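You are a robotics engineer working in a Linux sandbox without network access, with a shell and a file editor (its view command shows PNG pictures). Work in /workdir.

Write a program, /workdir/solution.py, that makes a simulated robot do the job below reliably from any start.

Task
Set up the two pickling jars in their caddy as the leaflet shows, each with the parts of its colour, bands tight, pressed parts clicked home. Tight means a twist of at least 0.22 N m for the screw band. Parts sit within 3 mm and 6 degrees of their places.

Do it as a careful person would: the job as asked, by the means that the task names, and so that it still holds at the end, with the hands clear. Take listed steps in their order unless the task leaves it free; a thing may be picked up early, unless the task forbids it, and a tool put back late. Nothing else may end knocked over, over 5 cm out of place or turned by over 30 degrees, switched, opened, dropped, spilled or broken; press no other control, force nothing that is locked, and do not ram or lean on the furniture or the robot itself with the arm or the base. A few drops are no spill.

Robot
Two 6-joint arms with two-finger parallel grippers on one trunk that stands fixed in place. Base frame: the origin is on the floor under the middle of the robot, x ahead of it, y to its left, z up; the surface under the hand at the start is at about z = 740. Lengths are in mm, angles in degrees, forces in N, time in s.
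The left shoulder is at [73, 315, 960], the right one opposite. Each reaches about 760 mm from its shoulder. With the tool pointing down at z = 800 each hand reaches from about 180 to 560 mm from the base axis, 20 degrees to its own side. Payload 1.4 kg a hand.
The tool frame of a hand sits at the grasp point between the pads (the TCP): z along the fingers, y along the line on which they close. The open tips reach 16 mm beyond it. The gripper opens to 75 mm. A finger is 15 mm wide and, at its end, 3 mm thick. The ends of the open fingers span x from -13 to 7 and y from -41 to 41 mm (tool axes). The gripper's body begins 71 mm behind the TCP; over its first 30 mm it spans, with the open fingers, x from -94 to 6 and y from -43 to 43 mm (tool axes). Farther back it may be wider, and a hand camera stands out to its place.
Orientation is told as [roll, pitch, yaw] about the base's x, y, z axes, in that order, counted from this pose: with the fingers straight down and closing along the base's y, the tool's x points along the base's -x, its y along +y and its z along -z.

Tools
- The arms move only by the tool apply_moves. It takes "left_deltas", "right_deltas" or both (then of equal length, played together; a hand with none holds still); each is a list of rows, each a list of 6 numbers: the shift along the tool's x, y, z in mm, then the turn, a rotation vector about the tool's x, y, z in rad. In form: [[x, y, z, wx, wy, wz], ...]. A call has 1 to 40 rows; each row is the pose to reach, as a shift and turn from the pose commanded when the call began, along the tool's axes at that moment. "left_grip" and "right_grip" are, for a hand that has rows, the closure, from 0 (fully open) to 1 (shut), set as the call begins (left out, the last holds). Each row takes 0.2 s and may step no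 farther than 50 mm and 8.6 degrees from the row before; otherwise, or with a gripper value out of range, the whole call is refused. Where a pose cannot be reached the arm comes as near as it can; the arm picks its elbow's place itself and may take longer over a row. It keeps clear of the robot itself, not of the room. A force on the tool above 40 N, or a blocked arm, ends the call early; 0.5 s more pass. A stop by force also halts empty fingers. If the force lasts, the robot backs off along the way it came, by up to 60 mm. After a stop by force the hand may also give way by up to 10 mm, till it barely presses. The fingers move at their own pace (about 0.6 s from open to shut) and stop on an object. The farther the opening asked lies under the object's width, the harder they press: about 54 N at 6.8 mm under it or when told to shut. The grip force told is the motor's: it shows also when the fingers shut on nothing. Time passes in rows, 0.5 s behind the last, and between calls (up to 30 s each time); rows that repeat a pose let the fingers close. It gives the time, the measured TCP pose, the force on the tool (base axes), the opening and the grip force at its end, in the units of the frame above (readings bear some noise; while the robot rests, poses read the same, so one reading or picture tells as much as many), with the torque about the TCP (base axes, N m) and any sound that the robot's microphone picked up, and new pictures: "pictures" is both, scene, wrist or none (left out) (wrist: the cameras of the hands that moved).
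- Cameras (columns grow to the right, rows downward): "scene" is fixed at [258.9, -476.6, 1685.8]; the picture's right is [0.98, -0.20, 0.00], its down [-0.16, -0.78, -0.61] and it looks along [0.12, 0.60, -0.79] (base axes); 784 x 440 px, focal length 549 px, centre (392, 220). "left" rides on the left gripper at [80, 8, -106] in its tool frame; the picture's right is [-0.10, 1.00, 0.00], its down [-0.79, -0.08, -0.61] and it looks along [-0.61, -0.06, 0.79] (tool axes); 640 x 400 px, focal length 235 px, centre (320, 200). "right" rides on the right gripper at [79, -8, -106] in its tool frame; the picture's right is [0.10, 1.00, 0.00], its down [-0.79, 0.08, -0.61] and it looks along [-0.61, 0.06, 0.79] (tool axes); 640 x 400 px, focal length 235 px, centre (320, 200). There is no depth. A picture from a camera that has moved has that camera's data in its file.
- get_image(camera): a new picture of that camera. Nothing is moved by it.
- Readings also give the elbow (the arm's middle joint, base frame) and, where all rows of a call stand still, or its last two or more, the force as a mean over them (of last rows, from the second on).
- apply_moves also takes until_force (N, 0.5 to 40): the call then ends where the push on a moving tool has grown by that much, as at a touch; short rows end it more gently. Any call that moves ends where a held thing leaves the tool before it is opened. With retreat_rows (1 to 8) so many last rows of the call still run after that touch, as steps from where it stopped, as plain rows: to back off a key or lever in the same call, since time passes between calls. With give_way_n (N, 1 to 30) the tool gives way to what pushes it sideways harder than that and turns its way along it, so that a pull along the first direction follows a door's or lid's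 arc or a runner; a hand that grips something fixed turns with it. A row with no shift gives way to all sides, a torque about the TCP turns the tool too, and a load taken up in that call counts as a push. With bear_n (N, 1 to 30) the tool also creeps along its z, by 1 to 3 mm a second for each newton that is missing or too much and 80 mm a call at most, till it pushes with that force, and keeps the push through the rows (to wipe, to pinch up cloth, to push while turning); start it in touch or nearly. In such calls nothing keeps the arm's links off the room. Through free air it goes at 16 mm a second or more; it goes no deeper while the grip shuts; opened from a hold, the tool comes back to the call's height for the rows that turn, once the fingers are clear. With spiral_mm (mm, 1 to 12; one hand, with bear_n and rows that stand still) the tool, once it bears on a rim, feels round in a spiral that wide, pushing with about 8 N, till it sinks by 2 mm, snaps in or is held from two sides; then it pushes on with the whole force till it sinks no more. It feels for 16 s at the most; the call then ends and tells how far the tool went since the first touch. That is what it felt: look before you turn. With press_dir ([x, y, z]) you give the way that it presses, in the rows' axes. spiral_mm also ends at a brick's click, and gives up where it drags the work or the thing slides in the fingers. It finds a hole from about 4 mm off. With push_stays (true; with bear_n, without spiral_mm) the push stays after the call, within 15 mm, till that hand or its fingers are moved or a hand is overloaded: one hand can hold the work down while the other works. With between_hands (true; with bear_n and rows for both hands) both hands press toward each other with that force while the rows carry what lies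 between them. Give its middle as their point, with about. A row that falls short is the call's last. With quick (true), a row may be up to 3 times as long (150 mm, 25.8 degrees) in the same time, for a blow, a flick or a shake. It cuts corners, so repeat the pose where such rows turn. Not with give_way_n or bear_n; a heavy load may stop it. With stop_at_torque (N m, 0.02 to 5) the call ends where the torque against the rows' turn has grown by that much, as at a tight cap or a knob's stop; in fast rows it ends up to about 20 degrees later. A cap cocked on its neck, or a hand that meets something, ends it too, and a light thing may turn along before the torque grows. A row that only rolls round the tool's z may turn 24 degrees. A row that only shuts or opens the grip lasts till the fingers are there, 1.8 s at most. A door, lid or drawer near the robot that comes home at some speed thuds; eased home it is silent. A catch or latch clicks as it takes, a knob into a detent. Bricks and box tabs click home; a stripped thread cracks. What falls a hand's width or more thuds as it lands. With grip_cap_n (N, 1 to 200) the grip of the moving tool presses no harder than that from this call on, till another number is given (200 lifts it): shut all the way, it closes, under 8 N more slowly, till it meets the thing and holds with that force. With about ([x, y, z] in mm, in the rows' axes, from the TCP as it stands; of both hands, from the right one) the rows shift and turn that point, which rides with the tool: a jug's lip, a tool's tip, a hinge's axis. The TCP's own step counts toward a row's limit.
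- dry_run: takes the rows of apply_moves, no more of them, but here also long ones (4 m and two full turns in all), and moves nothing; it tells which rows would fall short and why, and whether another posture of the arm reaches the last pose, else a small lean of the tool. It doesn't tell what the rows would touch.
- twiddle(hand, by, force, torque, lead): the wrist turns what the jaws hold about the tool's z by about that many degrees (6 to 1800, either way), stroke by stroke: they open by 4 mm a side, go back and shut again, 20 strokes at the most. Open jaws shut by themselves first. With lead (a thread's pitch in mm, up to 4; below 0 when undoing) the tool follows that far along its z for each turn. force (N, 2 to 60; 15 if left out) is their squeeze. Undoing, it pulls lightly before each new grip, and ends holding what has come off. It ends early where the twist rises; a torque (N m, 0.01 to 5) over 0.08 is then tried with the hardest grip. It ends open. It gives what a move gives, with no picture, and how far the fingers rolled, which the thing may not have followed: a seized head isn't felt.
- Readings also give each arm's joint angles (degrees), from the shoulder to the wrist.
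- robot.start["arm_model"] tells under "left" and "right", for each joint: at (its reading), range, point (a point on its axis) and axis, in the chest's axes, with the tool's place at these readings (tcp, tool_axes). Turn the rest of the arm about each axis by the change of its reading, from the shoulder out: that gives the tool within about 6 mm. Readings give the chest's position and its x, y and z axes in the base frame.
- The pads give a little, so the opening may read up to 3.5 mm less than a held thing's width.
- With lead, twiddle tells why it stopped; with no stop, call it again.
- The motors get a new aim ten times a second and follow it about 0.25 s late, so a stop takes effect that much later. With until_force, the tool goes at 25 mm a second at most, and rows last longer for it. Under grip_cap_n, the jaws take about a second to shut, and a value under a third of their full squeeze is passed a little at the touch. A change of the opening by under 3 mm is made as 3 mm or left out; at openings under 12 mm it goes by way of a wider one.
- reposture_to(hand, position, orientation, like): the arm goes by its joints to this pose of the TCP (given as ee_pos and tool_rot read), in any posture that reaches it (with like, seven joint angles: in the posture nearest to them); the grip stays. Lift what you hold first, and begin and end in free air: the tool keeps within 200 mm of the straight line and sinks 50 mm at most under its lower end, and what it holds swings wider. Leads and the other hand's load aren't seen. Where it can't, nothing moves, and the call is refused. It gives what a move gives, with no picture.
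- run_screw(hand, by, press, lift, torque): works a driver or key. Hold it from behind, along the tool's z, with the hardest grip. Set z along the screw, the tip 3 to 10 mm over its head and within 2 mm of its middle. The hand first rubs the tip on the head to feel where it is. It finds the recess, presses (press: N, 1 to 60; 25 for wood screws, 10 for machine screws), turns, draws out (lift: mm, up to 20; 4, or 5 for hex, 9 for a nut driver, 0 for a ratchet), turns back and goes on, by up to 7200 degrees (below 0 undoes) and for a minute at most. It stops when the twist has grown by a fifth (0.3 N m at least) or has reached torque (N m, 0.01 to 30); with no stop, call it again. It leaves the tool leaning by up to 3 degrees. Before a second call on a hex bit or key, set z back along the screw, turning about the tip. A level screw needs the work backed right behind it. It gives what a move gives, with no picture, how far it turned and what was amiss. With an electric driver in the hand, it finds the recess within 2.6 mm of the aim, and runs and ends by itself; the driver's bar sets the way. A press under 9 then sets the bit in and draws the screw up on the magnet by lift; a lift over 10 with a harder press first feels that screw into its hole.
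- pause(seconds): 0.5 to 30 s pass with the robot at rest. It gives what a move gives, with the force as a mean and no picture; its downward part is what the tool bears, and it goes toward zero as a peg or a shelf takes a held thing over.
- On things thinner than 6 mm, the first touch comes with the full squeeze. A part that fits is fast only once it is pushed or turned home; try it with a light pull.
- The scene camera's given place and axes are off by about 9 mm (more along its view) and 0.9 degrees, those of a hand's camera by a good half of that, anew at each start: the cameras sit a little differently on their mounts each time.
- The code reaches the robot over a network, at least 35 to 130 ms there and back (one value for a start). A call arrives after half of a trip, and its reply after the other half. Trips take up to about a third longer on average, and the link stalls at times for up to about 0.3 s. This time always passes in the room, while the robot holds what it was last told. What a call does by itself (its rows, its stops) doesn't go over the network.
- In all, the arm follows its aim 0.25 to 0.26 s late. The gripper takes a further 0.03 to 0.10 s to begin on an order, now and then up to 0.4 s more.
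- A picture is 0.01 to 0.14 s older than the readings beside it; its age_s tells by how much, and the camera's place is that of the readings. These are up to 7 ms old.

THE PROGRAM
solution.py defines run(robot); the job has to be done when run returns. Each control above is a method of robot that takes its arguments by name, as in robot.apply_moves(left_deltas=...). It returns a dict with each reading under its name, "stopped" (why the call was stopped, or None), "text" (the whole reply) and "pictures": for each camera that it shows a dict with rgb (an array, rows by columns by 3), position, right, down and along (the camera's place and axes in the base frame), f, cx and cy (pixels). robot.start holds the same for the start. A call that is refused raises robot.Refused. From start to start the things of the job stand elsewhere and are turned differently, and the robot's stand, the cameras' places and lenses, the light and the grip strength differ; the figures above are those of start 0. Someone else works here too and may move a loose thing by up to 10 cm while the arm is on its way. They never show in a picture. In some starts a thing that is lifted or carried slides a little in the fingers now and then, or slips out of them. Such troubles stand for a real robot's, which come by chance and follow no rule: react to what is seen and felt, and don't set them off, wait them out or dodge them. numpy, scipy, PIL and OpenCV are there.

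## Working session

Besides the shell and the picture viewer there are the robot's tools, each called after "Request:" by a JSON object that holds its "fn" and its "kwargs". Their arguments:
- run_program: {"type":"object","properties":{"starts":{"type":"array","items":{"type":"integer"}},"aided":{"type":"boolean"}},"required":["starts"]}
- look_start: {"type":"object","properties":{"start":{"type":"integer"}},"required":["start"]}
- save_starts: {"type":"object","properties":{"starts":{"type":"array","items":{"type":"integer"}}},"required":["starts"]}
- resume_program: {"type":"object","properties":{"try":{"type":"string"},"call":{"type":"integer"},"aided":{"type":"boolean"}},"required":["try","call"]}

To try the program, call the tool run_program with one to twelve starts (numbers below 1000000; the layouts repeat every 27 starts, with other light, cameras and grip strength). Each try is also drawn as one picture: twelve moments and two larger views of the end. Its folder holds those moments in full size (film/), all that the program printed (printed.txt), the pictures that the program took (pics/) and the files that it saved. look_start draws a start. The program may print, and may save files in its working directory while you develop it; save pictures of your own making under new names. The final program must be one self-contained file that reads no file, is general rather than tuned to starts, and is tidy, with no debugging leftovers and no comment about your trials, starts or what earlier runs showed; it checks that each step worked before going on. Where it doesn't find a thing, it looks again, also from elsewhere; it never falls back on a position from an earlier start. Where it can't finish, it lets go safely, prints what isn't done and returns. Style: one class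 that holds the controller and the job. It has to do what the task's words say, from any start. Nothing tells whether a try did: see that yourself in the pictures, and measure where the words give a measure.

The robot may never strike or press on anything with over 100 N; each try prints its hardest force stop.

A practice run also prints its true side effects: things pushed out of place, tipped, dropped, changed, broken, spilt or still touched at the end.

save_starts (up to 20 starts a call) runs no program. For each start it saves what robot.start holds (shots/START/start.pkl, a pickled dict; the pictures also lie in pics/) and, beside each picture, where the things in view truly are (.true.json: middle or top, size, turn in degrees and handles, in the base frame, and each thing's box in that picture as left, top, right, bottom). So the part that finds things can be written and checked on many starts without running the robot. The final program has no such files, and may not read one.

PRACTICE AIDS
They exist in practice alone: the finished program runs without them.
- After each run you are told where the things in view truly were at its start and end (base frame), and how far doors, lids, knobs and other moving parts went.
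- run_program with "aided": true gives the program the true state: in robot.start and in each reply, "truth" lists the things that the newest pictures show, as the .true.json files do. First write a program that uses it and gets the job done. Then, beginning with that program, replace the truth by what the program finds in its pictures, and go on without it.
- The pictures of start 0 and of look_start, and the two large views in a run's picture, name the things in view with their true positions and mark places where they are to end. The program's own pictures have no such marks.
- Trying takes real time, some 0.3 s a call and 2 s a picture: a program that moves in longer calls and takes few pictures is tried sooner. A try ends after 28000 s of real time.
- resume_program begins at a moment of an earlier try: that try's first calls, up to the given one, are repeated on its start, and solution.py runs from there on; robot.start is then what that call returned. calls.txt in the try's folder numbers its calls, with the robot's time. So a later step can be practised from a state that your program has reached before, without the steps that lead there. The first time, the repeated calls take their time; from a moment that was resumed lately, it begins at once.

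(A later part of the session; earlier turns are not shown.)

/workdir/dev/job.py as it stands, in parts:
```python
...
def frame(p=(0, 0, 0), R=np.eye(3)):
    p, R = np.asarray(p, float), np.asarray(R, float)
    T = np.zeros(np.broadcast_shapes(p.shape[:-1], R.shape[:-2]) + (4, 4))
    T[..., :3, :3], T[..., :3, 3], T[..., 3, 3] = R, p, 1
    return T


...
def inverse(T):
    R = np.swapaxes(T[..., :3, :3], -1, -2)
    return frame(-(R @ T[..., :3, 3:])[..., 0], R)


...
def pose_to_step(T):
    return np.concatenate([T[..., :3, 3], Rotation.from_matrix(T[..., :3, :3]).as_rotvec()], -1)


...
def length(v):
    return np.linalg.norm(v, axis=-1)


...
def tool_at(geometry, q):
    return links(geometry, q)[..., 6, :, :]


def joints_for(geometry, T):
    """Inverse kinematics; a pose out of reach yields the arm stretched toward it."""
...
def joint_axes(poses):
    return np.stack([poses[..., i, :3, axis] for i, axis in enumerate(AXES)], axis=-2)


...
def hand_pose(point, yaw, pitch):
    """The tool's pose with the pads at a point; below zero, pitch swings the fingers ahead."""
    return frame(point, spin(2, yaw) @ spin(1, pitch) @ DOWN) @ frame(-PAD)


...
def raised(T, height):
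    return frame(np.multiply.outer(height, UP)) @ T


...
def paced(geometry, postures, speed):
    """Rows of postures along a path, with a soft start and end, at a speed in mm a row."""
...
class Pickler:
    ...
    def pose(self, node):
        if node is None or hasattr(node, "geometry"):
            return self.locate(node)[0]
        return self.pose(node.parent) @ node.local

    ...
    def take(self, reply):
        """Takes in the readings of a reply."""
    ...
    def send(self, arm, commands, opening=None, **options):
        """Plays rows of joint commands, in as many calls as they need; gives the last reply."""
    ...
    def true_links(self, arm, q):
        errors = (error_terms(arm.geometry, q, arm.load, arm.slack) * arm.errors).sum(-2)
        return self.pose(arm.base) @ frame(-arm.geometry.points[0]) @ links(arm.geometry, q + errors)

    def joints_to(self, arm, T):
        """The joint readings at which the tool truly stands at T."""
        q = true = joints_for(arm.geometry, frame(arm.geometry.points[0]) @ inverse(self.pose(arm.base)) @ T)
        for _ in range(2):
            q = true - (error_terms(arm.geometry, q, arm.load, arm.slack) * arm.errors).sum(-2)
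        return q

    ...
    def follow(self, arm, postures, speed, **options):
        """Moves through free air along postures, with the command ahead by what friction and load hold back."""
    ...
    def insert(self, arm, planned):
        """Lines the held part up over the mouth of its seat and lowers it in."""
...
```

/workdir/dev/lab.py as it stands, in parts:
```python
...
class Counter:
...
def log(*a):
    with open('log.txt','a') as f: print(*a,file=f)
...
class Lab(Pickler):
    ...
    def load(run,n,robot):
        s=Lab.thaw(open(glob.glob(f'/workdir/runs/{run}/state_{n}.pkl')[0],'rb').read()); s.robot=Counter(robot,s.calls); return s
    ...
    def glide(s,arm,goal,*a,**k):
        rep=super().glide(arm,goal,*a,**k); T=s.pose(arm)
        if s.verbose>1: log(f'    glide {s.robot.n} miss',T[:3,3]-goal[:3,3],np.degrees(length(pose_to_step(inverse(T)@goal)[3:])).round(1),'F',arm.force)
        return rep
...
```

```bash
cd /workdir/dev; cat > t12.py <<'E'
from lab import *
import re
D=pickle.load(open('/workdir/v/leads.pkl','rb'))
for k,rows in D.items():
    L=open(f'/workdir/runs/031_start{k}/log.txt').read()
    stops=[int(x) for x in re.findall(r'\[(\d+)\][^\n]*commanded pose is now',L)]
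    print('##',k,stops)
    for side in SIDES:
        for lo,hi in ((0,stops[0]),(stops[-1],9999)):
            R=[r for r in rows if r['side']==side and lo<r['n']<hi]
            if len(R)<8: continue
            out=[]
            for j in range(6):
                S=[r for r in R if abs(r['slack'][j])>.95]
                y=np.degrees([r['cmd'][j]-r['q'][j]+r['y'][j] for r in S]); X=np.array([[1,r['slack'][j]] for r in S])
                w=np.linalg.lstsq(X,y,rcond=None)[0]; out.append(f'{w[0]:5.2f} {w[1]:4.2f} ({(y-X@w).std():.2f})')
            print(side[0],'pre ' if lo==0 else 'post',len(R),' | '.join(out))
E
python t12.py
```

```text
## 29 [325, 412]
l pre  60  0.07 0.20 (0.09) |  0.03 0.55 (0.40) | -0.14 0.22 (0.36) |  0.04 0.11 (0.33) |  0.00 0.20 (0.18) | -0.01 0.18 (0.16)
l post 76  0.05 0.19 (0.12) | -0.19 0.60 (0.54) |  0.28 0.30 (0.62) | -0.27 0.23 (0.42) |  0.11 0.22 (0.33) |  0.36 0.18 (0.21)
r pre  11  0.00 0.12 (0.04) | -0.13 0.58 (0.17) | -0.06 0.38 (0.20) | -0.06 0.22 (0.16) | -0.05 0.16 (0.14) |  0.04 0.37 (0.13)
r post 12 -0.09 0.12 (0.07) | -0.24 0.47 (0.62) | -0.10 0.21 (0.35) | -0.07 0.35 (0.44) | -0.09 0.08 (0.14) | -0.09 0.13 (0.14)
## 30 [492, 501, 605, 937, 937]
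l pre  24 -0.11 0.21 (0.10) | -0.02 0.58 (0.29) | -0.10 0.33 (0.34) |  0.05 0.20 (0.27) | -0.00 0.15 (0.19) |  0.05 0.27 (0.19)
l post 15 -0.01 0.17 (0.11) |  0.06 0.66 (0.49) | -0.09 0.28 (0.25) | -0.17 0.42 (0.36) | -0.06 0.12 (0.17) | -0.06 0.08 (0.22)
r pre  73  0.06 0.15 (0.10) |  0.09 0.52 (0.44) | -0.15 0.23 (0.40) |  0.03 0.16 (0.31) | -0.04 0.14 (0.13) | -0.05 0.14 (0.16)
r post 37 -0.32 0.09 (0.13) |  0.46 0.50 (0.72) | -0.75 0.53 (0.80) |  0.56 0.38 (0.48) |  0.05 0.14 (0.16) |  0.66 0.12 (0.20)
## 34 [322, 404, 646, 646]
l pre  16  0.01 0.31 (0.11) | -0.20 0.60 (0.22) |  0.19 0.19 (0.21) | -0.16 0.25 (0.26) | -0.08 0.21 (0.18) | -0.00 0.23 (0.18)
r pre  60  0.02 0.10 (0.11) |  0.05 0.55 (0.55) | -0.03 0.33 (0.42) | -0.10 0.15 (0.27) | -0.01 0.21 (0.17) | -0.00 0.17 (0.21)
r post 41 -0.07 0.12 (0.12) | -0.05 0.58 (0.40) | -0.05 0.22 (0.34) | -0.00 0.13 (0.30) |  0.02 0.12 (0.16) | -0.01 0.07 (0.18)
## 36 [304, 383]
l pre  19 -0.06 0.20 (0.10) | -0.01 0.62 (0.46) | -0.03 0.29 (0.24) | -0.14 0.20 (0.25) |  0.04 0.16 (0.14) |  0.06 0.29 (0.18)
r pre  48 -0.01 0.18 (0.09) |  0.02 0.52 (0.50) |  0.09 0.24 (0.37) | -0.17 0.13 (0.30) | -0.02 0.21 (0.15) | -0.02 0.21 (0.18)
r post 59  0.11 0.11 (0.20) |  0.16 0.60 (0.58) | -0.37 0.31 (0.56) |  0.20 0.26 (0.42) |  0.19 0.22 (0.32) |  0.48 0.19 (0.23)
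## 37 [337, 424]
l pre  57 -0.08 0.15 (0.10) |  0.03 0.55 (0.44) | -0.08 0.31 (0.24) |  0.06 0.18 (0.20) | -0.00 0.19 (0.30) |  0.00 0.14 (0.17)
l post 40 -0.14 0.05 (0.29) |  0.18 0.55 (0.58) | -0.37 0.49 (0.52) |  0.06 0.07 (0.63) | -0.58 0.26 (1.15) |  0.69 0.09 (0.25)
r pre  22  0.03 0.20 (0.09) | -0.04 0.68 (0.24) | -0.02 0.33 (0.38) | -0.12 0.24 (0.32) |  0.01 0.25 (0.17) |  0.02 0.19 (0.12)
## 42 [332, 345, 358, 440]
l pre  28  0.02 0.19 (0.06) | -0.11 0.74 (0.40) | -0.05 0.24 (0.79) | -0.09 0.34 (0.57) |  0.06 0.26 (0.17) | -0.01 0.23 (0.16)
l post 11 -0.16 0.16 (0.11) | -0.14 0.69 (0.58) |  0.56 0.12 (0.69) | -0.26 0.44 (0.42) |  0.14 0.32 (0.25) |  0.45 0.16 (0.13)
r pre  42 -0.01 0.15 (0.08) | -0.04 0.52 (0.42) | -0.11 0.33 (0.35) | -0.02 0.24 (0.31) | -0.05 0.26 (0.18) |  0.01 0.18 (0.21)
r post 71 -0.07 0.15 (0.13) |  0.20 0.59 (0.54) | -0.51 0.45 (0.53) |  0.36 0.28 (0.39) |  0.10 0.21 (0.20) |  0.24 0.16 (0.23)
## 52 [478, 491, 584, 674, 674, 1144, 1144]
l pre  43  0.03 0.20 (0.13) | -0.05 0.64 (0.34) | -0.07 0.29 (0.66) | -0.11 0.31 (0.49) |  0.06 0.24 (0.17) |  0.02 0.25 (0.19)
l post 26  0.26 0.22 (0.15) | -1.40 0.41 (0.43) |  1.77 -0.30 (0.91) | -0.65 0.08 (0.47) | -0.27 0.31 (0.19) |  0.32 0.38 (0.18)
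r pre  44  0.01 0.16 (0.11) | -0.22 0.57 (0.37) |  0.19 0.24 (0.42) | -0.11 0.21 (0.40) |  0.03 0.13 (0.16) | -0.08 0.14 (0.17)
## 53 [324, 337, 419, 428]
l post 22 -0.19 0.19 (0.10) | -0.22 0.70 (0.44) |  0.37 0.22 (0.42) | -0.34 0.39 (0.33) |  0.28 0.11 (0.16) | -0.06 0.08 (0.16)
r pre  66  0.02 0.15 (0.13) | -0.02 0.61 (0.52) | -0.02 0.33 (0.43) |  0.03 0.32 (0.33) |  0.07 0.12 (0.23) | -0.04 0.15 (0.17)
r post 69  0.05 0.08 (0.13) |  0.22 0.62 (0.44) | -0.62 0.41 (0.54) |  0.30 0.29 (0.45) |  0.15 0.07 (0.17) |  0.35 0.11 (0.19)
```

```bash
cd /workdir
cat > dev/exp1.py <<'E'
from lab import *
def go(robot):
    c=Lab(Counter(robot)); a=c.arms[1]; R=[]
    def rec(tag): R.append((tag,a.command.copy(),a.q.copy(),a.force.copy()))
    def mv(cmds,**k): return c.send(a,cmds,**k)
    for P,yaw,pitch in (((400,-300,1000),0.,-0.2),((600,-200,1020),0.3,-0.7)):
        q0=joints_for(a.geometry,hand_pose(P,yaw,pitch)); mv(paced(a.geometry,[a.command,q0],30)); rec('arrive')
        S=np.array([1,1,-1,1,1,1])*FRICTION
        for k in list(np.arange(0,2.6,.25))+list(np.arange(2.25,-2.6,-.25))+list(np.arange(-2.25,.1,.25)):
            mv([q0+k*S]); rec('stair')
        rep=mv([q0+np.radians([3,0,0,0,0,0])]*1+[q0+np.radians([6,0,0,0,0,0])],until_force=0.5) if 0 else None
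        try: rep=mv(paced(a.geometry,[a.command,q0+np.radians([8,-5,5,0,0,0])],10),until_force=0.5)
        except Mishap as e: log('stop',e)
        rep=c.robot.last; log(list(rep.keys())); log(rep['text']); rec('stopped')
        for i in range(2):
            rep=c.robot.reposture_to(hand='right',position=list(rep['right_ee_pos']),orientation=list(rep['right_tool_rot']),like=list(rep['right_joint angles']))
            a.command=a.q.copy(); c.take(rep); log(rep['text']); rec('repost')
        q0=a.command.copy()
        for k in (4,0,-4,0,4,0,-4,0):
            mv(paced(a.geometry,[a.command,q0+k*S],10)); rec('sym')
    try: log(c.robot.dry_run(right_deltas=[[0,0,0,0,0,0]])['text'])
    except Exception as e: log(e)
    pickle.dump(R,open('exp.pkl','wb'))
E
cat > solution.py <<'E'
import sys; sys.path.insert(0,'/workdir/dev')
import exp1
def run(robot): exp1.go(robot)
E
```

```text
(no output)
```

Request:
{"fn": "run_program", "kwargs": {"starts": [52,4]}}

```text
start 52: the program ran to its end; ended at 95 s after 107 calls; force stops 0; side effects: none; picture: runs/033_start52/film.png
truly, at the start (base frame, mm): jar caddy middle [588.0, -54.0, 757.0], turned -95.0 degrees; cabbage jar middle [645.0, 143.0, 791.0], turned -94.0 degrees; pickle weight middle [540.0, 166.0, 754.0], turned 122.0 degrees; purple jar lid middle [429.0, -23.0, 749.0], turned -179.0 degrees; float bell middle [470.0, 117.0, 755.0], turned 136.0 degrees; carrot jar middle [660.0, -254.0, 791.0], turned -175.0 degrees; pickle weight middle [388.0, -412.0, 754.0], turned -150.0 degrees; orange jar lid middle [414.0, -253.0, 749.0], turned -170.0 degrees; float bell middle [548.0, -269.0, 755.0], turned 89.0 degrees; wooden tamper middle [414.0, -109.0, 803.0], turned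 -122.0 degrees; screw band middle [472.0, 346.0, 747.0], turned 150.0 degrees; purple grommet middle [412.0, 49.0, 748.0], turned 30.0 degrees; purple airlock middle [425.0, 215.0, 756.0], turned -82.0 degrees; purple dust cap middle [727.0, 236.0, 747.0], turned -126.0 degrees; screw band middle [762.0, -394.0, 747.0], turned -127.0 degrees; orange grommet middle [543.0, -399.0, 748.0], turned 10.0 degrees
truly, at the end (base frame, mm): jar caddy middle [588.0, -54.0, 757.0], turned -95.0 degrees; cabbage jar middle [645.0, 143.0, 791.0], turned -94.0 degrees; pickle weight middle [540.0, 166.0, 754.0], turned 122.0 degrees; purple jar lid middle [429.0, -23.0, 749.0], turned -179.0 degrees; float bell middle [470.0, 117.0, 755.0], turned 136.0 degrees; carrot jar middle [660.0, -254.0, 791.0], turned -175.0 degrees; pickle weight middle [388.0, -412.0, 754.0], turned -150.0 degrees; orange jar lid middle [414.0, -253.0, 749.0], turned -170.0 degrees; float bell middle [548.0, -269.0, 755.0], turned 89.0 degrees; wooden tamper middle [414.0, -109.0, 803.0], turned -122.0 degrees; screw band middle [472.0, 346.0, 747.0], turned 150.0 degrees; purple grommet middle [412.0, 49.0, 748.0], turned 30.0 degrees; purple airlock middle [425.0, 215.0, 756.0], turned -82.0 degrees; purple dust cap middle [727.0, 236.0, 747.0], turned -126.0 degrees; screw band middle [762.0, -394.0, 747.0], turned -127.0 degrees; orange grommet middle [543.0, -399.0, 748.0], turned 10.0 degrees

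start 4: the program ran to its end; ended at 99 s after 107 calls; force stops 0; side effects: none; picture: runs/033_start4/film.png
truly, at the start (base frame, mm): jar caddy middle [453.0, 7.0, 757.0], turned -83.0 degrees; cabbage jar middle [355.0, 259.0, 791.0], turned 149.0 degrees; pickle weight middle [321.0, -4.0, 754.0], turned 94.0 degrees; purple jar lid middle [553.0, 196.0, 749.0], turned -24.0 degrees; float bell middle [299.0, 186.0, 755.0], turned -77.0 degrees; carrot jar middle [376.0, -298.0, 791.0], turned -129.0 degrees; pickle weight middle [266.0, -205.0, 754.0], turned 3.0 degrees; orange jar lid middle [326.0, 116.0, 749.0], turned 11.0 degrees; float bell middle [577.0, -394.0, 755.0], turned -55.0 degrees; wooden tamper middle [312.0, -113.0, 803.0], turned -87.0 degrees; screw band middle [406.0, 391.0, 747.0], turned -64.0 degrees; purple grommet middle [351.0, 49.0, 748.0], turned -143.0 degrees; purple airlock middle [491.0, 396.0, 756.0], turned -114.0 degrees; purple dust cap middle [259.0, 262.0, 747.0], turned 136.0 degrees; screw band middle [271.0, -400.0, 747.0], turned -84.0 degrees; orange grommet middle [357.0, -174.0, 748.0], turned -166.0 degrees
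truly, at the end (base frame, mm): jar caddy middle [453.0, 7.0, 757.0], turned -83.0 degrees; cabbage jar middle [355.0, 259.0, 791.0], turned 149.0 degrees; pickle weight middle [321.0, -4.0, 754.0], turned 94.0 degrees; purple jar lid middle [553.0, 196.0, 749.0], turned -24.0 degrees; float bell middle [299.0, 186.0, 755.0], turned -77.0 degrees; carrot jar middle [376.0, -298.0, 791.0], turned -129.0 degrees; pickle weight middle [266.0, -205.0, 754.0], turned 3.0 degrees; orange jar lid middle [326.0, 116.0, 749.0], turned 11.0 degrees; float bell middle [577.0, -394.0, 755.0], turned -55.0 degrees; wooden tamper middle [312.0, -113.0, 803.0], turned -87.0 degrees; screw band middle [406.0, 391.0, 747.0], turned -64.0 degrees; purple grommet middle [351.0, 49.0, 748.0], turned -143.0 degrees; purple airlock middle [491.0, 396.0, 756.0], turned -114.0 degrees; purple dust cap middle [259.0, 262.0, 747.0], turned 136.0 degrees; screw band middle [271.0, -400.0, 747.0], turned -84.0 degrees; orange grommet middle [357.0, -174.0, 748.0], turned -166.0 degrees
```

```bash
cd /workdir/dev; head -c 3500 ../runs/033_start52/log.txt; cat > t13.py <<'E'
from lab import *
for s in (52,4):
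    R=pickle.load(open(f'/workdir/runs/033_start{s}/exp.pkl','rb')); print('##',s)
    for i,(tag,cmd,q,F) in enumerate(R):
        if tag=='arrive': q0=cmd
        if tag!='stair' or s==52: print(tag[:6].ljust(6),'cmd',np.degrees(cmd-q0)[[1]].round(2),'lead',' '.join(f'{x:5.2f}' for x in np.degrees(cmd-q)))
E
python t13.py
```

```text
   [43] stopped in row 2 (right hand): the force on the tool changed by as much as was asked; the commanded pose now lies on the row's line, as far along as the tool got
stop stopped in row 2 (right hand): the force on the tool changed by as much as was asked; the commanded pose now lies on the row's line, as far along as the tool got
['stopped', 'text', 't', 'left_ee_pos', 'left_tool_rot', 'left_ft_force', 'left_moment', 'left_gripper_width', 'left_grasp_force', 'left_joint angles', 'left_elbow', 'right_ee_pos', 'right_tool_rot', 'right_ft_force', 'right_moment', 'right_gripper_width', 'right_grasp_force', 'right_joint angles', 'right_elbow', "right joints allow a turn about the tool's z of", 'chest position', 'chest axes', 'stopped in row 2 (right hand)', 'pictures']
t: 36.3
left_ee_pos: [308.1, 122.7, 967.4]
left_tool_rot: [0.2, 0.6, -0.2]
left_ft_force: [0.8, 0.8, 0.2]
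left_moment: [0.02, -0.02, 0.0]
left_gripper_width: 75.0
left_grasp_force: 0.0
left_joint angles: [31.2, 15.9, 0.0, 89.4, 75.4, 89.9, 31.0]
left_elbow: [139.0, 252.2, 1214.0]
right_ee_pos: [395.7, -300.6, 1009.5]
right_tool_rot: [-0.1, -11.7, -0.1]
right_ft_force: [0.7, 0.2, 0.5]
right_moment: [0.0, -0.01, 0.0]
right_gripper_width: 75.0
right_grasp_force: 0.1
right_joint angles: [0.0, 13.3, 0.0, 82.1, 73.0, 90.1, 0.1]
right_elbow: [141.1, -300.0, 1217.1]
right joints allow a turn about the tool's z of: [120.0, -120.0]
chest position: [-0.0, 0.1, 959.9]
chest axes: [[1.0, 0.0, 0.0], [0.0, 1.0, 0.0], [0.0, 0.0, 1.0]]
stopped in row 2 (right hand): the force on the tool changed by as much as was asked; the commanded pose now lies on the row's line, as far along as the tool got
t: 37.1
left_ee_pos: [308.1, 122.7, 967.4]
left_tool_rot: [0.2, 0.6, -0.2]
left_ft_force: [0.1, -0.5, -0.3]
left_moment: [-0.03, 0.03, 0.02]
left_gripper_width: 75.0
left_grasp_force: 0.1
left_joint angles: [31.2, 15.9, 0.0, 89.4, 75.4, 89.9, 31.0]
left_elbow: [139.0, 252.2, 1214.0]
right_ee_pos: [395.7, -300.4, 1009.5]
right_tool_rot: [-0.1, -11.7, -0.1]
right_ft_force: [0.8, 0.5, 0.7]
right_moment: [-0.02, -0.01, -0.02]
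right_gripper_width: 75.0
right_grasp_force: 0.0
right_joint angles: [0.0, 13.3, 0.0, 82.1, 72.9, 90.1, 0.1]
right_elbow: [141.1, -300.0, 1217.1]
chest position: [-0.0, 0.1, 959.9]
chest axes: [[1.0, 0.0, 0.0], [0.0, 1.0, 0.0], [0.0, 0.0, 1.0]]
t: 37.8
left_ee_pos: [308.1, 122.7, 967.4]
left_tool_rot: [0.2, 0.6, -0.2]
left_ft_force: [0.3, 0.0, 0.7]
left_moment: [0.01, -0.02, -0.02]
left_gripper_width: 75.0
left_grasp_force: 0.1
left_joint angles: [31.2, 15.9, 0.0, 89.4, 75.4, 89.9, 31.0]
left_elbow: [139.0, 252.2, 1214.0]
right_ee_pos: [395.7, -300.4, 1009.5]
right_tool_rot: [-0.1, -11.7, -0.1]
right_ft_force: [-0.3, 0.5, -0.7]
right_moment: [0.0, 0.02, -0.01]
right_gripper_width: 75.0
right_grasp_force: 0.0
right_joint angles: [0.0, 13.3, 0.0, 82.1, 72.9, 90.1, 0.1]
right_elbow: [141.1, -300.0, 1217.1]
chest position: [-0.0, 0.1, 959.9]
chest axes: [[1.0, 0.0, 0.0], [0.0, 1.0, 0.0], [0.0, 0.0, 1.0]]
   [96] stopped in row 2 (right hand): the force on the tool changed by as much as was asked; the commanded pose now lies on the row's line, as far along as the tool got
stop stopped in row 2 (right hand): the force on the tool changed by as much as was asked; the commanded pose now lies on the row's line, as far along as the tool got
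['stopped', 'text', 't', 'left_ee_pos', 'left_tool_rot', 'left_ft_force', 'left_moment', 'left_gripper_width', 'left_grasp_force', 'left_joint angles', ## 52
arrive cmd [0.] lead  0.06  0.40 -0.49 -0.23 -0.02 -0.29
stair  cmd [0.] lead  0.05  0.40 -0.49 -0.23 -0.02 -0.39
stair  cmd [0.15] lead  0.02  0.55 -0.48 -0.14  0.08 -0.11
stair  cmd [0.3] lead  0.10  0.50 -0.59 -0.07  0.08 -0.13
stair  cmd [0.45] lead  0.14  0.64 -0.68  0.01  0.17 -0.04
stair  cmd [0.6] lead  0.19  0.79 -0.79  0.09  0.26  0.04
stair  cmd [0.75] lead  0.17  0.43 -0.40 -0.04  0.16  0.02
stair  cmd [0.9] lead  0.10  0.54 -0.44 -0.04  0.25  0.11
stair  cmd [1.05] lead  0.16  0.37 -0.48  0.02  0.14  0.09
stair  cmd [1.2] lead  0.18  0.51 -0.58  0.09  0.22  0.28
stair  cmd [1.35] lead  0.21  0.66 -0.67  0.18  0.30  0.37
stair  cmd [1.5] lead  0.21  0.21 -0.18  0.05  0.22  0.35
stair  cmd [1.35] lead  0.17  0.11 -0.10 -0.00  0.13  0.26
stair  cmd [1.2] lead  0.10  0.02 -0.06  0.00  0.13  0.08
stair  cmd [1.05] lead  0.10 -0.19  0.11 -0.15  0.02  0.10
stair  cmd [0.9] lead  0.05 -0.28  0.12  0.13 -0.07  0.01
stair  cmd [0.75] lead  0.12 -0.45  0.30 -0.05 -0.16 -0.07
stair  cmd [0.6] lead  0.06 -0.60  0.41 -0.12 -0.25 -0.16
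stair  cmd [0.45] lead -0.05 -0.72  0.46 -0.17 -0.03 -0.05
stair  cmd [0.3] lead  0.13 -0.80  0.53 -0.25 -0.20 -0.13
stair  cmd [0.15] lead  0.03 -0.87  0.60 -0.25 -0.22 -0.21
stair  cmd [0.] lead  0.02 -0.73  0.54 -0.27 -0.29 -0.10
stair  cmd [-0.15] lead -0.03 -0.89  0.64 -0.34 -0.38 -0.29
stair  cmd [-0.3] lead -0.06 -0.43  0.18  0.01 -0.16 -0.27
stair  cmd [-0.45] lead -0.13 -0.57  0.25 -0.10 -0.06 -0.26
stair  cmd [-0.6] lead -0.10 -0.71  0.36 -0.18 -0.16 -0.34
stair  cmd [-0.75] lead  0.04 -0.76  0.35 -0.07 -0.26 -0.42
stair  cmd [-0.9] lead -0.03 -0.91  0.46 -0.14 -0.36 -0.50
stair  cmd [-1.05] lead -0.03 -0.74  0.53 -0.26 -0.43 -0.10
stair  cmd [-1.2] lead -0.09 -0.88  0.64 -0.33 -0.32 -0.18
stair  cmd [-1.35] lead -0.04 -1.07  0.75 -0.37 -0.42 -0.26
stair  cmd [-1.5] lead -0.05 -0.45  0.16  0.11 -0.29 -0.35
stair  cmd [-1.35] lead  0.02 -0.37  0.12 -0.10 -0.29 -0.17
stair  cmd [-1.2] lead  0.02 -0.22  0.02 -0.02 -0.12 -0.08
stair  cmd [-1.05] lead  0.10 -0.08 -0.07 -0.02 -0.11 -0.10
stair  cmd [-0.9] lead  0.14  0.08 -0.16  0.05 -0.03 -0.01
stair  cmd [-0.75] lead  0.15  0.22 -0.27  0.13  0.04  0.18
stair  cmd [-0.6] lead  0.09  0.39 -0.37  0.19  0.13 -0.04
stair  cmd [-0.45] lead  0.14  0.54 -0.48  0.26  0.22  0.05
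stair  cmd [-0.3] lead  0.17  0.50 -0.46  0.24  0.10  0.03
stair  cmd [-0.15] lead  0.16  0.65 -0.57  0.32  0.22  0.21
stair  cmd [0.] lead  0.26  0.59 -0.54  0.33  0.08  0.11
stoppe cmd [-0.51] lead  0.00  0.00  0.00  0.00  0.00  0.00
repost cmd [-0.51] lead -0.02  0.02 -0.03  0.05 -0.01  0.00
repost cmd [-0.53] lead  0.00  0.00  0.00  0.00  0.00  0.00
sym    cmd [1.87] lead  0.14  0.77 -1.01  0.55  0.23  0.26
sym    cmd [-0.53] lead -0.10 -0.68  0.40 -0.14 -0.40 -0.50
sym    cmd [-2.93] lead -0.18 -0.54  0.33 -0.49 -0.25 -0.46
sym    cmd [-0.53] lead  0.17  0.23 -0.13  0.13  0.29  0.40
sym    cmd [1.87] lead  0.15  0.48 -0.33 -0.08  0.23  0.16
sym    cmd [-0.53] lead -0.28 -0.74  0.50 -0.37 -0.29 -0.30
sym    cmd [-2.93] lead -0.25 -0.81  0.53 -0.41 -0.14 -0.26
sym    cmd [-0.53] lead  0.22  0.77 -0.67  0.15  0.21  0.30
arrive cmd [0.] lead  0.26  0.49 -0.12 -0.82  0.24  0.11
stair  cmd [0.] lead  0.26  0.50 -0.11 -0.82  0.24  0.11
stair  cmd [0.15] lead  0.20  0.71 -0.29 -0.49  0.33  0.19
stair  cmd [0.3] lead  0.12  0.85 -0.44  0.03  0.41  0.28
stair  cmd [0.45] lead  0.11  0.37  0.40 -0.59  0.11 -0.04
stair  cmd [0.6] lead  0.15  0.42  0.37 -0.55  0.20  0.05
stair  cmd [0.75] lead  0.15  0.53  0.25 -0.47  0.28  0.14
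stair  cmd [0.9] lead  0.10  0.78 -0.31  0.06  0.37  0.22
stair  cmd [1.05] lead  0.16  0.51  0.05 -0.30  0.26  0.31
stair  cmd [1.2] lead  0.19  0.66 -0.13 -0.10  0.35  0.39
stair  cmd [1.35] lead  0.20  0.81 -0.24 -0.03  0.36 -0.03
stair  cmd [1.5] lead  0.21  0.87 -0.34  0.04  0.43  0.06
stair  cmd [1.35] lead  0.14  0.49 -0.06 -0.15  0.34 -0.02
stair  cmd [1.2] lead  0.15  0.40 -0.05 -0.15  0.26  0.09
stair  cmd [1.05] lead  0.09  0.24  0.05 -0.22  0.17 -0.10
stair  cmd [0.9] lead  0.06  0.12  0.10 -0.26  0.09 -0.18
stair  cmd [0.75] lead  0.03 -0.07  0.26 -0.35 -0.00 -0.27
stair  cmd [0.6] lead  0.04 -0.02 -0.47  0.45 -0.10 -0.25
stair  cmd [0.45] lead  0.05 -0.25 -0.32  0.30 -0.20 -0.33
stair  cmd [0.3] lead  0.05 -0.35 -0.46  0.31 -0.18 -0.12
stair  cmd [0.15] lead  0.04 -0.53 -0.28  0.18 -0.26 -0.21
stair  cmd [0.] lead -0.07 -0.63 -0.22  0.18 -0.07 -0.29
stair  cmd [-0.15] lead -0.05 -0.78 -0.09  0.04 -0.24 -0.38
stair  cmd [-0.3] lead -0.07 -0.52 -0.40  0.34 -0.25 -0.36
stair  cmd [-0.45] lead -0.04 -0.74 -0.19  0.17 -0.42 -0.55
stair  cmd [-0.6] lead -0.10 -0.92 -0.01  0.08  0.09 -0.23
stair  cmd [-0.75] lead -0.11 -0.90  0.30 -0.07 -0.12 -0.32
stair  cmd [-0.9] lead -0.13 -1.05  0.39 -0.15 -0.20 -0.40
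stair  cmd [-1.05] lead -0.15 -1.03  0.53 -0.23 -0.28 -0.49
stair  cmd [-1.2] lead -0.21 -0.30 -0.64  0.42 -0.08 -0.17
stair  cmd [-1.35] lead -0.19 -0.47 -0.51  0.29 -0.18 -0.25
stair  cmd [-1.5] lead -0.20 -0.71 -0.28  0.24 -0.25 -0.34
stair  cmd [-1.35] lead -0.15 -0.50 -0.47  0.35 -0.16 -0.26
stair  cmd [-1.2] lead -0.12 -0.36 -0.58  0.43 -0.08 -0.17
stair  cmd [-1.05] lead -0.08 -0.30 -0.31  0.16 -0.19 -0.09
stair  cmd [-0.9] lead -0.06 -0.11 -0.47  0.27 -0.11  0.00
stair  cmd [-0.75] lead -0.06 -0.30  0.91 -0.67 -0.00 -0.02
stair  cmd [-0.6] lead -0.05 -0.11  0.81 -0.60  0.07  0.17
stair  cmd [-0.45] lead  0.05  0.13  0.41 -0.22 -0.02 -0.05
stair  cmd [-0.3] lead  0.04  0.24 -0.01  0.06  0.06  0.04
stair  cmd [-0.15] lead  0.03  0.43 -0.68  0.45  0.16  0.12
stair  cmd [0.] lead  0.01  0.57 -0.71  0.50  0.13  0.11
stoppe cmd [-0.58] lead  0.00  0.00  0.00  0.00  0.00  0.00
repost cmd [-0.58] lead  0.03 -0.01 -0.00  0.01  0.01 -0.00
repost cmd [-0.56] lead  0.00  0.00  0.00  0.00  0.00  0.00
sym    cmd [1.84] lead  0.19  1.07 -0.85  0.50  0.25  0.46
sym    cmd [-0.56] lead -0.28 -0.64 -0.20  0.13 -0.09  0.10
sym    cmd [-2.96] lead -0.23 -0.96  0.35 -0.51 -0.33 -0.36
sym    cmd [-0.56] lead  0.23  1.03 -0.76  0.33  0.11  0.40
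sym    cmd [1.84] lead  0.06  0.53 -0.04 -0.02  0.44  0.46
sym    cmd [-0.56] lead -0.21 -1.00  0.21 -0.29 -0.30 -0.30
sym    cmd [-2.96] lead -0.14 -0.79  0.17 -0.27 -0.43 -0.36
sym    cmd [-0.56] lead  0.23  0.93 -0.27 -0.08  0.21  0.50
## 4
arrive cmd [0.] lead -0.33 -0.80  0.32 -0.62  0.28  0.50
stoppe cmd [-0.11] lead  0.00  0.00  0.00  0.00  0.00  0.00
repost cmd [-0.11] lead  0.00  0.00  0.00  0.00  0.00  0.00
repost cmd [-0.11] lead -0.00  0.03 -0.04  0.03  0.00 -0.00
sym    cmd [2.29] lead  0.24  0.59 -0.47  0.27  0.03  0.26
sym    cmd [-0.11] lead -0.26 -0.40  0.00 -0.10 -0.28 -0.21
sym    cmd [-2.51] lead -0.33 -0.29  0.04 -0.10 -0.23 -0.16
sym    cmd [-0.11] lead  0.26  0.87 -0.92  0.40  0.13  0.19
sym    cmd [2.29] lead  0.29  0.61 -0.73  0.41  0.25  0.56
sym    cmd [-0.11] lead -0.18 -0.94  0.68 -0.39 -0.19 -0.30
sym    cmd [-2.51] lead -0.09 -0.49 -0.06  0.09 -0.51 -0.37
sym    cmd [-0.11] lead  0.21  0.54 -0.55  0.30  0.21  0.60
arrive cmd [0.] lead  0.01  0.35  0.20 -0.31  0.52  0.41
stoppe cmd [-0.6] lead  0.00  0.00  0.00  0.00  0.00  0.00
repost cmd [-0.6] lead  0.04  0.01 -0.01 -0.01  0.01 -0.00
repost cmd [-0.61] lead  0.04 -0.01  0.02  0.03 -0.02  0.00
sym    cmd [1.79] lead  0.28  0.56 -0.13  0.14  0.15  0.36
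sym    cmd [-0.61] lead -0.14 -0.21 -0.87  0.45 -0.31 -0.30
sym    cmd [-3.01] lead -0.12 -0.80 -0.17 -0.01 -0.56 -0.46
sym    cmd [-0.61] lead  0.18  1.07 -0.87  0.55  0.30  0.50
sym    cmd [1.79] lead  0.12  0.90 -0.51  0.44  0.33  0.36
sym    cmd [-0.61] lead -0.25 -1.04  0.28 -0.20 -0.31 -0.30
sym    cmd [-3.01] lead -0.14 -0.67 -0.17 -0.07 -0.46 -0.35
sym    cmd [-0.61] lead  0.13  0.99 -0.72  0.49  0.48  0.31
```

```bash
cd /workdir; cat > dev/exp2.py <<'E'
from lab import *
def resync(c,a,q):
    T=tool_at(a.geometry,q); rep=c.robot.last
    rep=c.robot.reposture_to(hand=a.side,position=T[:3,3].tolist(),orientation=Rotation.from_matrix(T[:3,:3]@DOWN).as_euler('xyz',degrees=True).tolist(),like=list(rep[a.side+'_joint angles']))
    a.command=q; c.take(rep)
JUMP=np.radians([0.06,0.22,0.18,0.15,0.15,0.15])
def nudge(c,a,goal,point,k,sub=True,zero=True):
    poses=c.true_links(a,a.q); tool,axes=poses[6],joint_axes(poses); P=(tool@point)[:3]
    W=np.array([1,1,.5,45,45,20])
    rates=np.c_[np.cross(axes,P-poses[:6,:3,3]),axes].T*W[:,None]
    err=np.r_[((goal-tool)@point)[:3],tool[:3,:3]@pose_to_step(inverse(tool)@goal)[3:]]*W
    best=None
    for use in (product((0,1),repeat=6) if sub else [(1,)*6]):
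        use=np.array(use)
        if not use.any(): continue
        dq=np.linalg.lstsq(rates*use,err,rcond=1e-4)[0]*use
        cost=length(rates@dq-err)**2+((length(rates.T)*JUMP*use)**2).sum()
        if best is None or cost<best[0]: best=cost,dq
    dq=best[1]; s=np.sign(dq); lead=a.command-a.q
    cmd=a.q+dq+s*np.maximum(k*FRICTION,s*lead)+(0 if zero else lead*(s==0))
    c.send(a,[(a.command+cmd)/2,cmd])
def go(robot):
    c=Lab(Counter(robot)); a=c.arms[1]; R=[]; rng=np.random.default_rng(1); point=np.r_[PAD+[0,0,15],1]
    def mv(cmds,**k): return c.send(a,cmds,**k)
    q0=joints_for(a.geometry,hand_pose((400,-300,1000),0.,-0.2)); mv(paced(a.geometry,[a.command,q0],30))
    S=np.array([1,1,-1,1,1,1])*FRICTION
    for off in (.5,-.5):
        q0=a.q+off*S; resync(c,a,q0); L=[]; log('after',np.degrees(a.command-a.q).round(2))
        for k in (5,0,-5,0)*4:
            mv(paced(a.geometry,[a.command,q0+k*S],10)); L.append(a.command-a.q)
        log('mean lead',np.degrees(np.mean(L,0)).round(2))
    for ip,(P,yaw,pitch) in enumerate((((400,-300,990),0.,-0.17),((500,-200,1000),0.5,-0.4),((600,-200,1000),0.3,-0.65),((520,-250,1000),0.3,-1.25))):
        T=hand_pose(P,yaw,pitch); a.bias*=0; c.follow(a,[c.joints_to(a,raised(T,15))],30)
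        for rep in range(5):
            for strat in range(5):
                goal=frame(rng.normal(0,4,3))@T; a.bias*=0
                c.glide(a,frame(rng.normal(0,2,3))@raised(goal,14)); a.bias*=0; c.glide(a,goal); E=[]
                for t in range(7):
                    tool=c.pose(a); miss,turn=((tool-goal)@point)[:3],length(pose_to_step(inverse(tool)@goal)[3:]); E.append(np.r_[miss,turn]); a.bias*=0
                    if length(miss[:2])<.6 and abs(miss[2])<1.2 and turn<.03 or t==6: break
                    if strat==0: c.glide(a,goal)
                    else: nudge(c,a,goal,point,*{1:(1,False),2:(1,True),3:(.7,True),4:(1,True,False)}[strat])
                R.append((ip,strat,np.array(E)))
    pickle.dump(R,open('exp.pkl','wb'))
E
sed -i 's/exp1/exp2/g' solution.py
cat > dev/t14.py <<'E'
from lab import *
import sys
R=sum([pickle.load(open(f,'rb')) for f in glob.glob(f'/workdir/runs/{sys.argv[1]}_start*/exp.pkl')],[])
for ip in list(range(4))+[None]:
    E0=np.array([E[0] for i,s,E in R if ip in(i,None)]); print('posture',ip,'first mean',E0.mean(0).round(2),'std',E0.std(0).round(2))
    for st in sorted({r[1] for r in R}):
        L=[E for i,s,E in R if s==st and ip in (i,None)]; n=np.array([len(E)-1 for E in L]); F=np.array([E[-1] for E in L]); F3=np.array([E[min(3,len(E)-1)] for E in L])
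        print('  ',st,'tries',n.mean().round(1),'unconv',(n==6).mean().round(2),'final h',np.sqrt((F[:,:2]**2).sum(1).mean()).round(2),'z',np.sqrt((F[:,2]**2).mean()).round(2),'| after3 h',np.sqrt((F3[:,:2]**2).sum(1).mean()).round(2),'z',np.sqrt((F3[:,2]**2).mean()).round(2),'turn',np.degrees(F[:,3].mean()).round(2),'lowest',np.mean([E[:,2].min() for E in L]).round(1),'worst h',np.mean([length(E[1:,:2]).max() for E in L if len(E)>1]).round(1))
E
```

```text
(no output)
```

Request:
{"fn": "run_program", "kwargs": {"starts": [52,4]}}

```text
start 52: the program ran to its end; ended at 649 s after 589 calls; force stops 0; side effects: none; picture: runs/034_start52/film.png
truly, at the start (base frame, mm): jar caddy middle [588.0, -54.0, 757.0], turned -95.0 degrees; cabbage jar middle [645.0, 143.0, 791.0], turned -94.0 degrees; pickle weight middle [540.0, 166.0, 754.0], turned 122.0 degrees; purple jar lid middle [429.0, -23.0, 749.0], turned -179.0 degrees; float bell middle [470.0, 117.0, 755.0], turned 136.0 degrees; carrot jar middle [660.0, -254.0, 791.0], turned -175.0 degrees; pickle weight middle [388.0, -412.0, 754.0], turned -150.0 degrees; orange jar lid middle [414.0, -253.0, 749.0], turned -170.0 degrees; float bell middle [548.0, -269.0, 755.0], turned 89.0 degrees; wooden tamper middle [414.0, -109.0, 803.0], turned -122.0 degrees; screw band middle [472.0, 346.0, 747.0], turned 150.0 degrees; purple grommet middle [412.0, 49.0, 748.0], turned 30.0 degrees; purple airlock middle [425.0, 215.0, 756.0], turned -82.0 degrees; purple dust cap middle [727.0, 236.0, 747.0], turned -126.0 degrees; screw band middle [762.0, -394.0, 747.0], turned -127.0 degrees; orange grommet middle [543.0, -399.0, 748.0], turned 10.0 degrees
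truly, at the end (base frame, mm): jar caddy middle [588.0, -54.0, 757.0], turned -95.0 degrees; cabbage jar middle [645.0, 143.0, 791.0], turned -94.0 degrees; pickle weight middle [540.0, 166.0, 754.0], turned 122.0 degrees; purple jar lid middle [429.0, -23.0, 749.0], turned -179.0 degrees; float bell middle [470.0, 117.0, 755.0], turned 136.0 degrees; carrot jar middle [660.0, -254.0, 791.0], turned -175.0 degrees; pickle weight middle [388.0, -412.0, 754.0], turned -150.0 degrees; orange jar lid middle [414.0, -253.0, 749.0], turned -170.0 degrees; float bell middle [548.0, -269.0, 755.0], turned 89.0 degrees; wooden tamper middle [414.0, -109.0, 803.0], turned -122.0 degrees; screw band middle [472.0, 346.0, 747.0], turned 150.0 degrees; purple grommet middle [412.0, 49.0, 748.0], turned 30.0 degrees; purple airlock middle [425.0, 215.0, 756.0], turned -82.0 degrees; purple dust cap middle [727.0, 236.0, 747.0], turned -126.0 degrees; screw band middle [762.0, -394.0, 747.0], turned -127.0 degrees; orange grommet middle [543.0, -399.0, 748.0], turned 10.0 degrees

start 4: the program ran to its end; ended at 649 s after 563 calls; force stops 0; side effects: none; picture: runs/034_start4/film.png
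truly, at the start (base frame, mm): jar caddy middle [453.0, 7.0, 757.0], turned -83.0 degrees; cabbage jar middle [355.0, 259.0, 791.0], turned 149.0 degrees; pickle weight middle [321.0, -4.0, 754.0], turned 94.0 degrees; purple jar lid middle [553.0, 196.0, 749.0], turned -24.0 degrees; float bell middle [299.0, 186.0, 755.0], turned -77.0 degrees; carrot jar middle [376.0, -298.0, 791.0], turned -129.0 degrees; pickle weight middle [266.0, -205.0, 754.0], turned 3.0 degrees; orange jar lid middle [326.0, 116.0, 749.0], turned 11.0 degrees; float bell middle [577.0, -394.0, 755.0], turned -55.0 degrees; wooden tamper middle [312.0, -113.0, 803.0], turned -87.0 degrees; screw band middle [406.0, 391.0, 747.0], turned -64.0 degrees; purple grommet middle [351.0, 49.0, 748.0], turned -143.0 degrees; purple airlock middle [491.0, 396.0, 756.0], turned -114.0 degrees; purple dust cap middle [259.0, 262.0, 747.0], turned 136.0 degrees; screw band middle [271.0, -400.0, 747.0], turned -84.0 degrees; orange grommet middle [357.0, -174.0, 748.0], turned -166.0 degrees
truly, at the end (base frame, mm): jar caddy middle [453.0, 7.0, 757.0], turned -83.0 degrees; cabbage jar middle [355.0, 259.0, 791.0], turned 149.0 degrees; pickle weight middle [321.0, -4.0, 754.0], turned 94.0 degrees; purple jar lid middle [553.0, 196.0, 749.0], turned -24.0 degrees; float bell middle [299.0, 186.0, 755.0], turned -77.0 degrees; carrot jar middle [376.0, -298.0, 791.0], turned -129.0 degrees; pickle weight middle [266.0, -205.0, 754.0], turned 3.0 degrees; orange jar lid middle [326.0, 116.0, 749.0], turned 11.0 degrees; float bell middle [577.0, -394.0, 755.0], turned -55.0 degrees; wooden tamper middle [312.0, -113.0, 803.0], turned -87.0 degrees; screw band middle [406.0, 391.0, 747.0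], turned -64.0 degrees; purple grommet middle [351.0, 49.0, 748.0], turned -143.0 degrees; purple airlock middle [491.0, 396.0, 756.0], turned -114.0 degrees; purple dust cap middle [259.0, 262.0, 747.0], turned 136.0 degrees; screw band middle [271.0, -400.0, 747.0], turned -84.0 degrees; orange grommet middle [357.0, -174.0, 748.0], turned -166.0 degrees
```

```bash
cd /workdir/dev; cat ../runs/034_start*/log.txt | head -20; python t14.py 034
```

```text
after [ 0.05  0.21 -0.17  0.07  0.06 -0.02]
mean lead [ 0.03  0.01 -0.17  0.04 -0.01  0.01]
after [-0.05 -0.28  0.33 -0.24 -0.16 -0.18]
mean lead [ 0.03 -0.08 -0.09  0.03 -0.07 -0.06]
after [ 0.05  0.39 -0.29  0.18  0.11  0.06]
mean lead [ 0.03 -0.1  -0.04 -0.04  0.02 -0.05]
after [-0.05 -0.3   0.25 -0.11 -0.16 -0.18]
mean lead [-0.05 -0.18  0.06 -0.05  0.02  0.  ]
posture 0 first mean [ 0.11  0.03 -1.03  0.01] std [0.42 0.5  1.39 0.  ]
   0 tries 1.1 unconv 0.0 final h 0.43 z 0.6 | after3 h 0.46 z 0.58 turn 0.24 lowest -0.9 worst h 0.6
   1 tries 2.0 unconv 0.2 final h 0.76 z 0.66 | after3 h 0.84 z 1.11 turn 0.23 lowest -1.0 worst h 1.5
   2 tries 2.5 unconv 0.1 final h 0.46 z 0.72 | after3 h 0.68 z 0.67 turn 0.46 lowest -1.6 worst h 0.9
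   3 tries 2.9 unconv 0.2 final h 0.47 z 0.58 | after3 h 0.48 z 0.99 turn 0.46 lowest -2.1 worst h 0.8
   4 tries 2.4 unconv 0.3 final h 0.58 z 0.77 | after3 h 0.72 z 0.83 turn 0.39 lowest -1.4 worst h 1.4
posture 1 first mean [-0.14 -0.15 -2.57  0.01] std [0.45 0.55 1.69 0.  ]
   0 tries 3.6 unconv 0.2 final h 0.72 z 0.82 | after3 h 0.77 z 1.3 turn 0.26 lowest -2.5 worst h 1.1
   1 tries 3.8 unconv 0.4 final h 1.16 z 1.11 | after3 h 0.96 z 1.37 turn 0.33 lowest -2.5 worst h 1.5
   2 tries 3.8 unconv 0.3 final h 0.62 z 0.94 | after3 h 0.8 z 1.06 turn 0.54 lowest -2.9 worst h 1.2
   3 tries 4.1 unconv 0.4 final h 0.55 z 1.02 | after3 h 0.67 z 1.43 turn 0.56 lowest -3.0 worst h 1.2
   4 tries 4.2 unconv 0.5 final h 0.7 z 0.77 | after3 h 0.78 z 1.19 turn 0.46 lowest -3.0 worst h 1.0
posture 2 first mean [-0.08  0.2  -4.04  0.01] std [0.58 0.52 2.   0.  ]
   0 tries 4.4 unconv 0.6 final h 0.61 z 1.86 | after3 h 0.85 z 2.67 turn 0.26 lowest -4.5 worst h 1.0
   1 tries 5.1 unconv 0.7 final h 0.95 z 2.43 | after3 h 1.64 z 1.24 turn 0.32 lowest -4.5 worst h 2.0
   2 tries 3.8 unconv 0.4 final h 0.72 z 1.6 | after3 h 0.69 z 1.64 turn 0.71 lowest -3.8 worst h 1.5
   3 tries 4.2 unconv 0.4 final h 0.87 z 1.49 | after3 h 1.19 z 1.27 turn 0.52 lowest -3.5 worst h 1.7
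   4 tries 4.6 unconv 0.6 final h 0.96 z 2.36 | after3 h 0.87 z 1.31 turn 0.42 lowest -4.7 worst h 1.3
posture 3 first mean [0.12 0.08 1.03 0.01] std [0.68 0.67 2.27 0.  ]
   0 tries 3.1 unconv 0.2 final h 0.57 z 0.8 | after3 h 0.64 z 1.18 turn 0.16 lowest -2.3 worst h 0.9
   1 tries 3.5 unconv 0.4 final h 0.62 z 1.28 | after3 h 1.29 z 0.74 turn 0.31 lowest -3.0 worst h 1.4
   2 tries 3.1 unconv 0.2 final h 0.57 z 0.73 | after3 h 0.8 z 1.14 turn 0.75 lowest -1.8 worst h 1.5
   3 tries 2.8 unconv 0.2 final h 0.57 z 0.94 | after3 h 0.48 z 0.82 turn 0.58 lowest -1.1 worst h 1.0
   4 tries 2.4 unconv 0.1 final h 0.45 z 0.66 | after3 h 0.44 z 0.74 turn 0.58 lowest -1.4 worst h 1.2
posture None first mean [-0.    0.04 -1.65  0.01] std [0.55 0.58 2.65 0.  ]
   0 tries 3.0 unconv 0.25 final h 0.59 z 1.13 | after3 h 0.7 z 1.62 turn 0.23 lowest -2.6 worst h 0.9
   1 tries 3.6 unconv 0.42 final h 0.89 z 1.52 | after3 h 1.22 z 1.14 turn 0.3 lowest -2.7 worst h 1.6
   2 tries 3.3 unconv 0.25 final h 0.6 z 1.06 | after3 h 0.74 z 1.18 turn 0.62 lowest -2.5 worst h 1.2
   3 tries 3.5 unconv 0.3 final h 0.63 z 1.06 | after3 h 0.76 z 1.15 turn 0.53 lowest -2.4 worst h 1.2
   4 tries 3.4 unconv 0.38 final h 0.7 z 1.34 | after3 h 0.72 z 1.04 turn 0.46 lowest -2.6 worst h 1.2
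```

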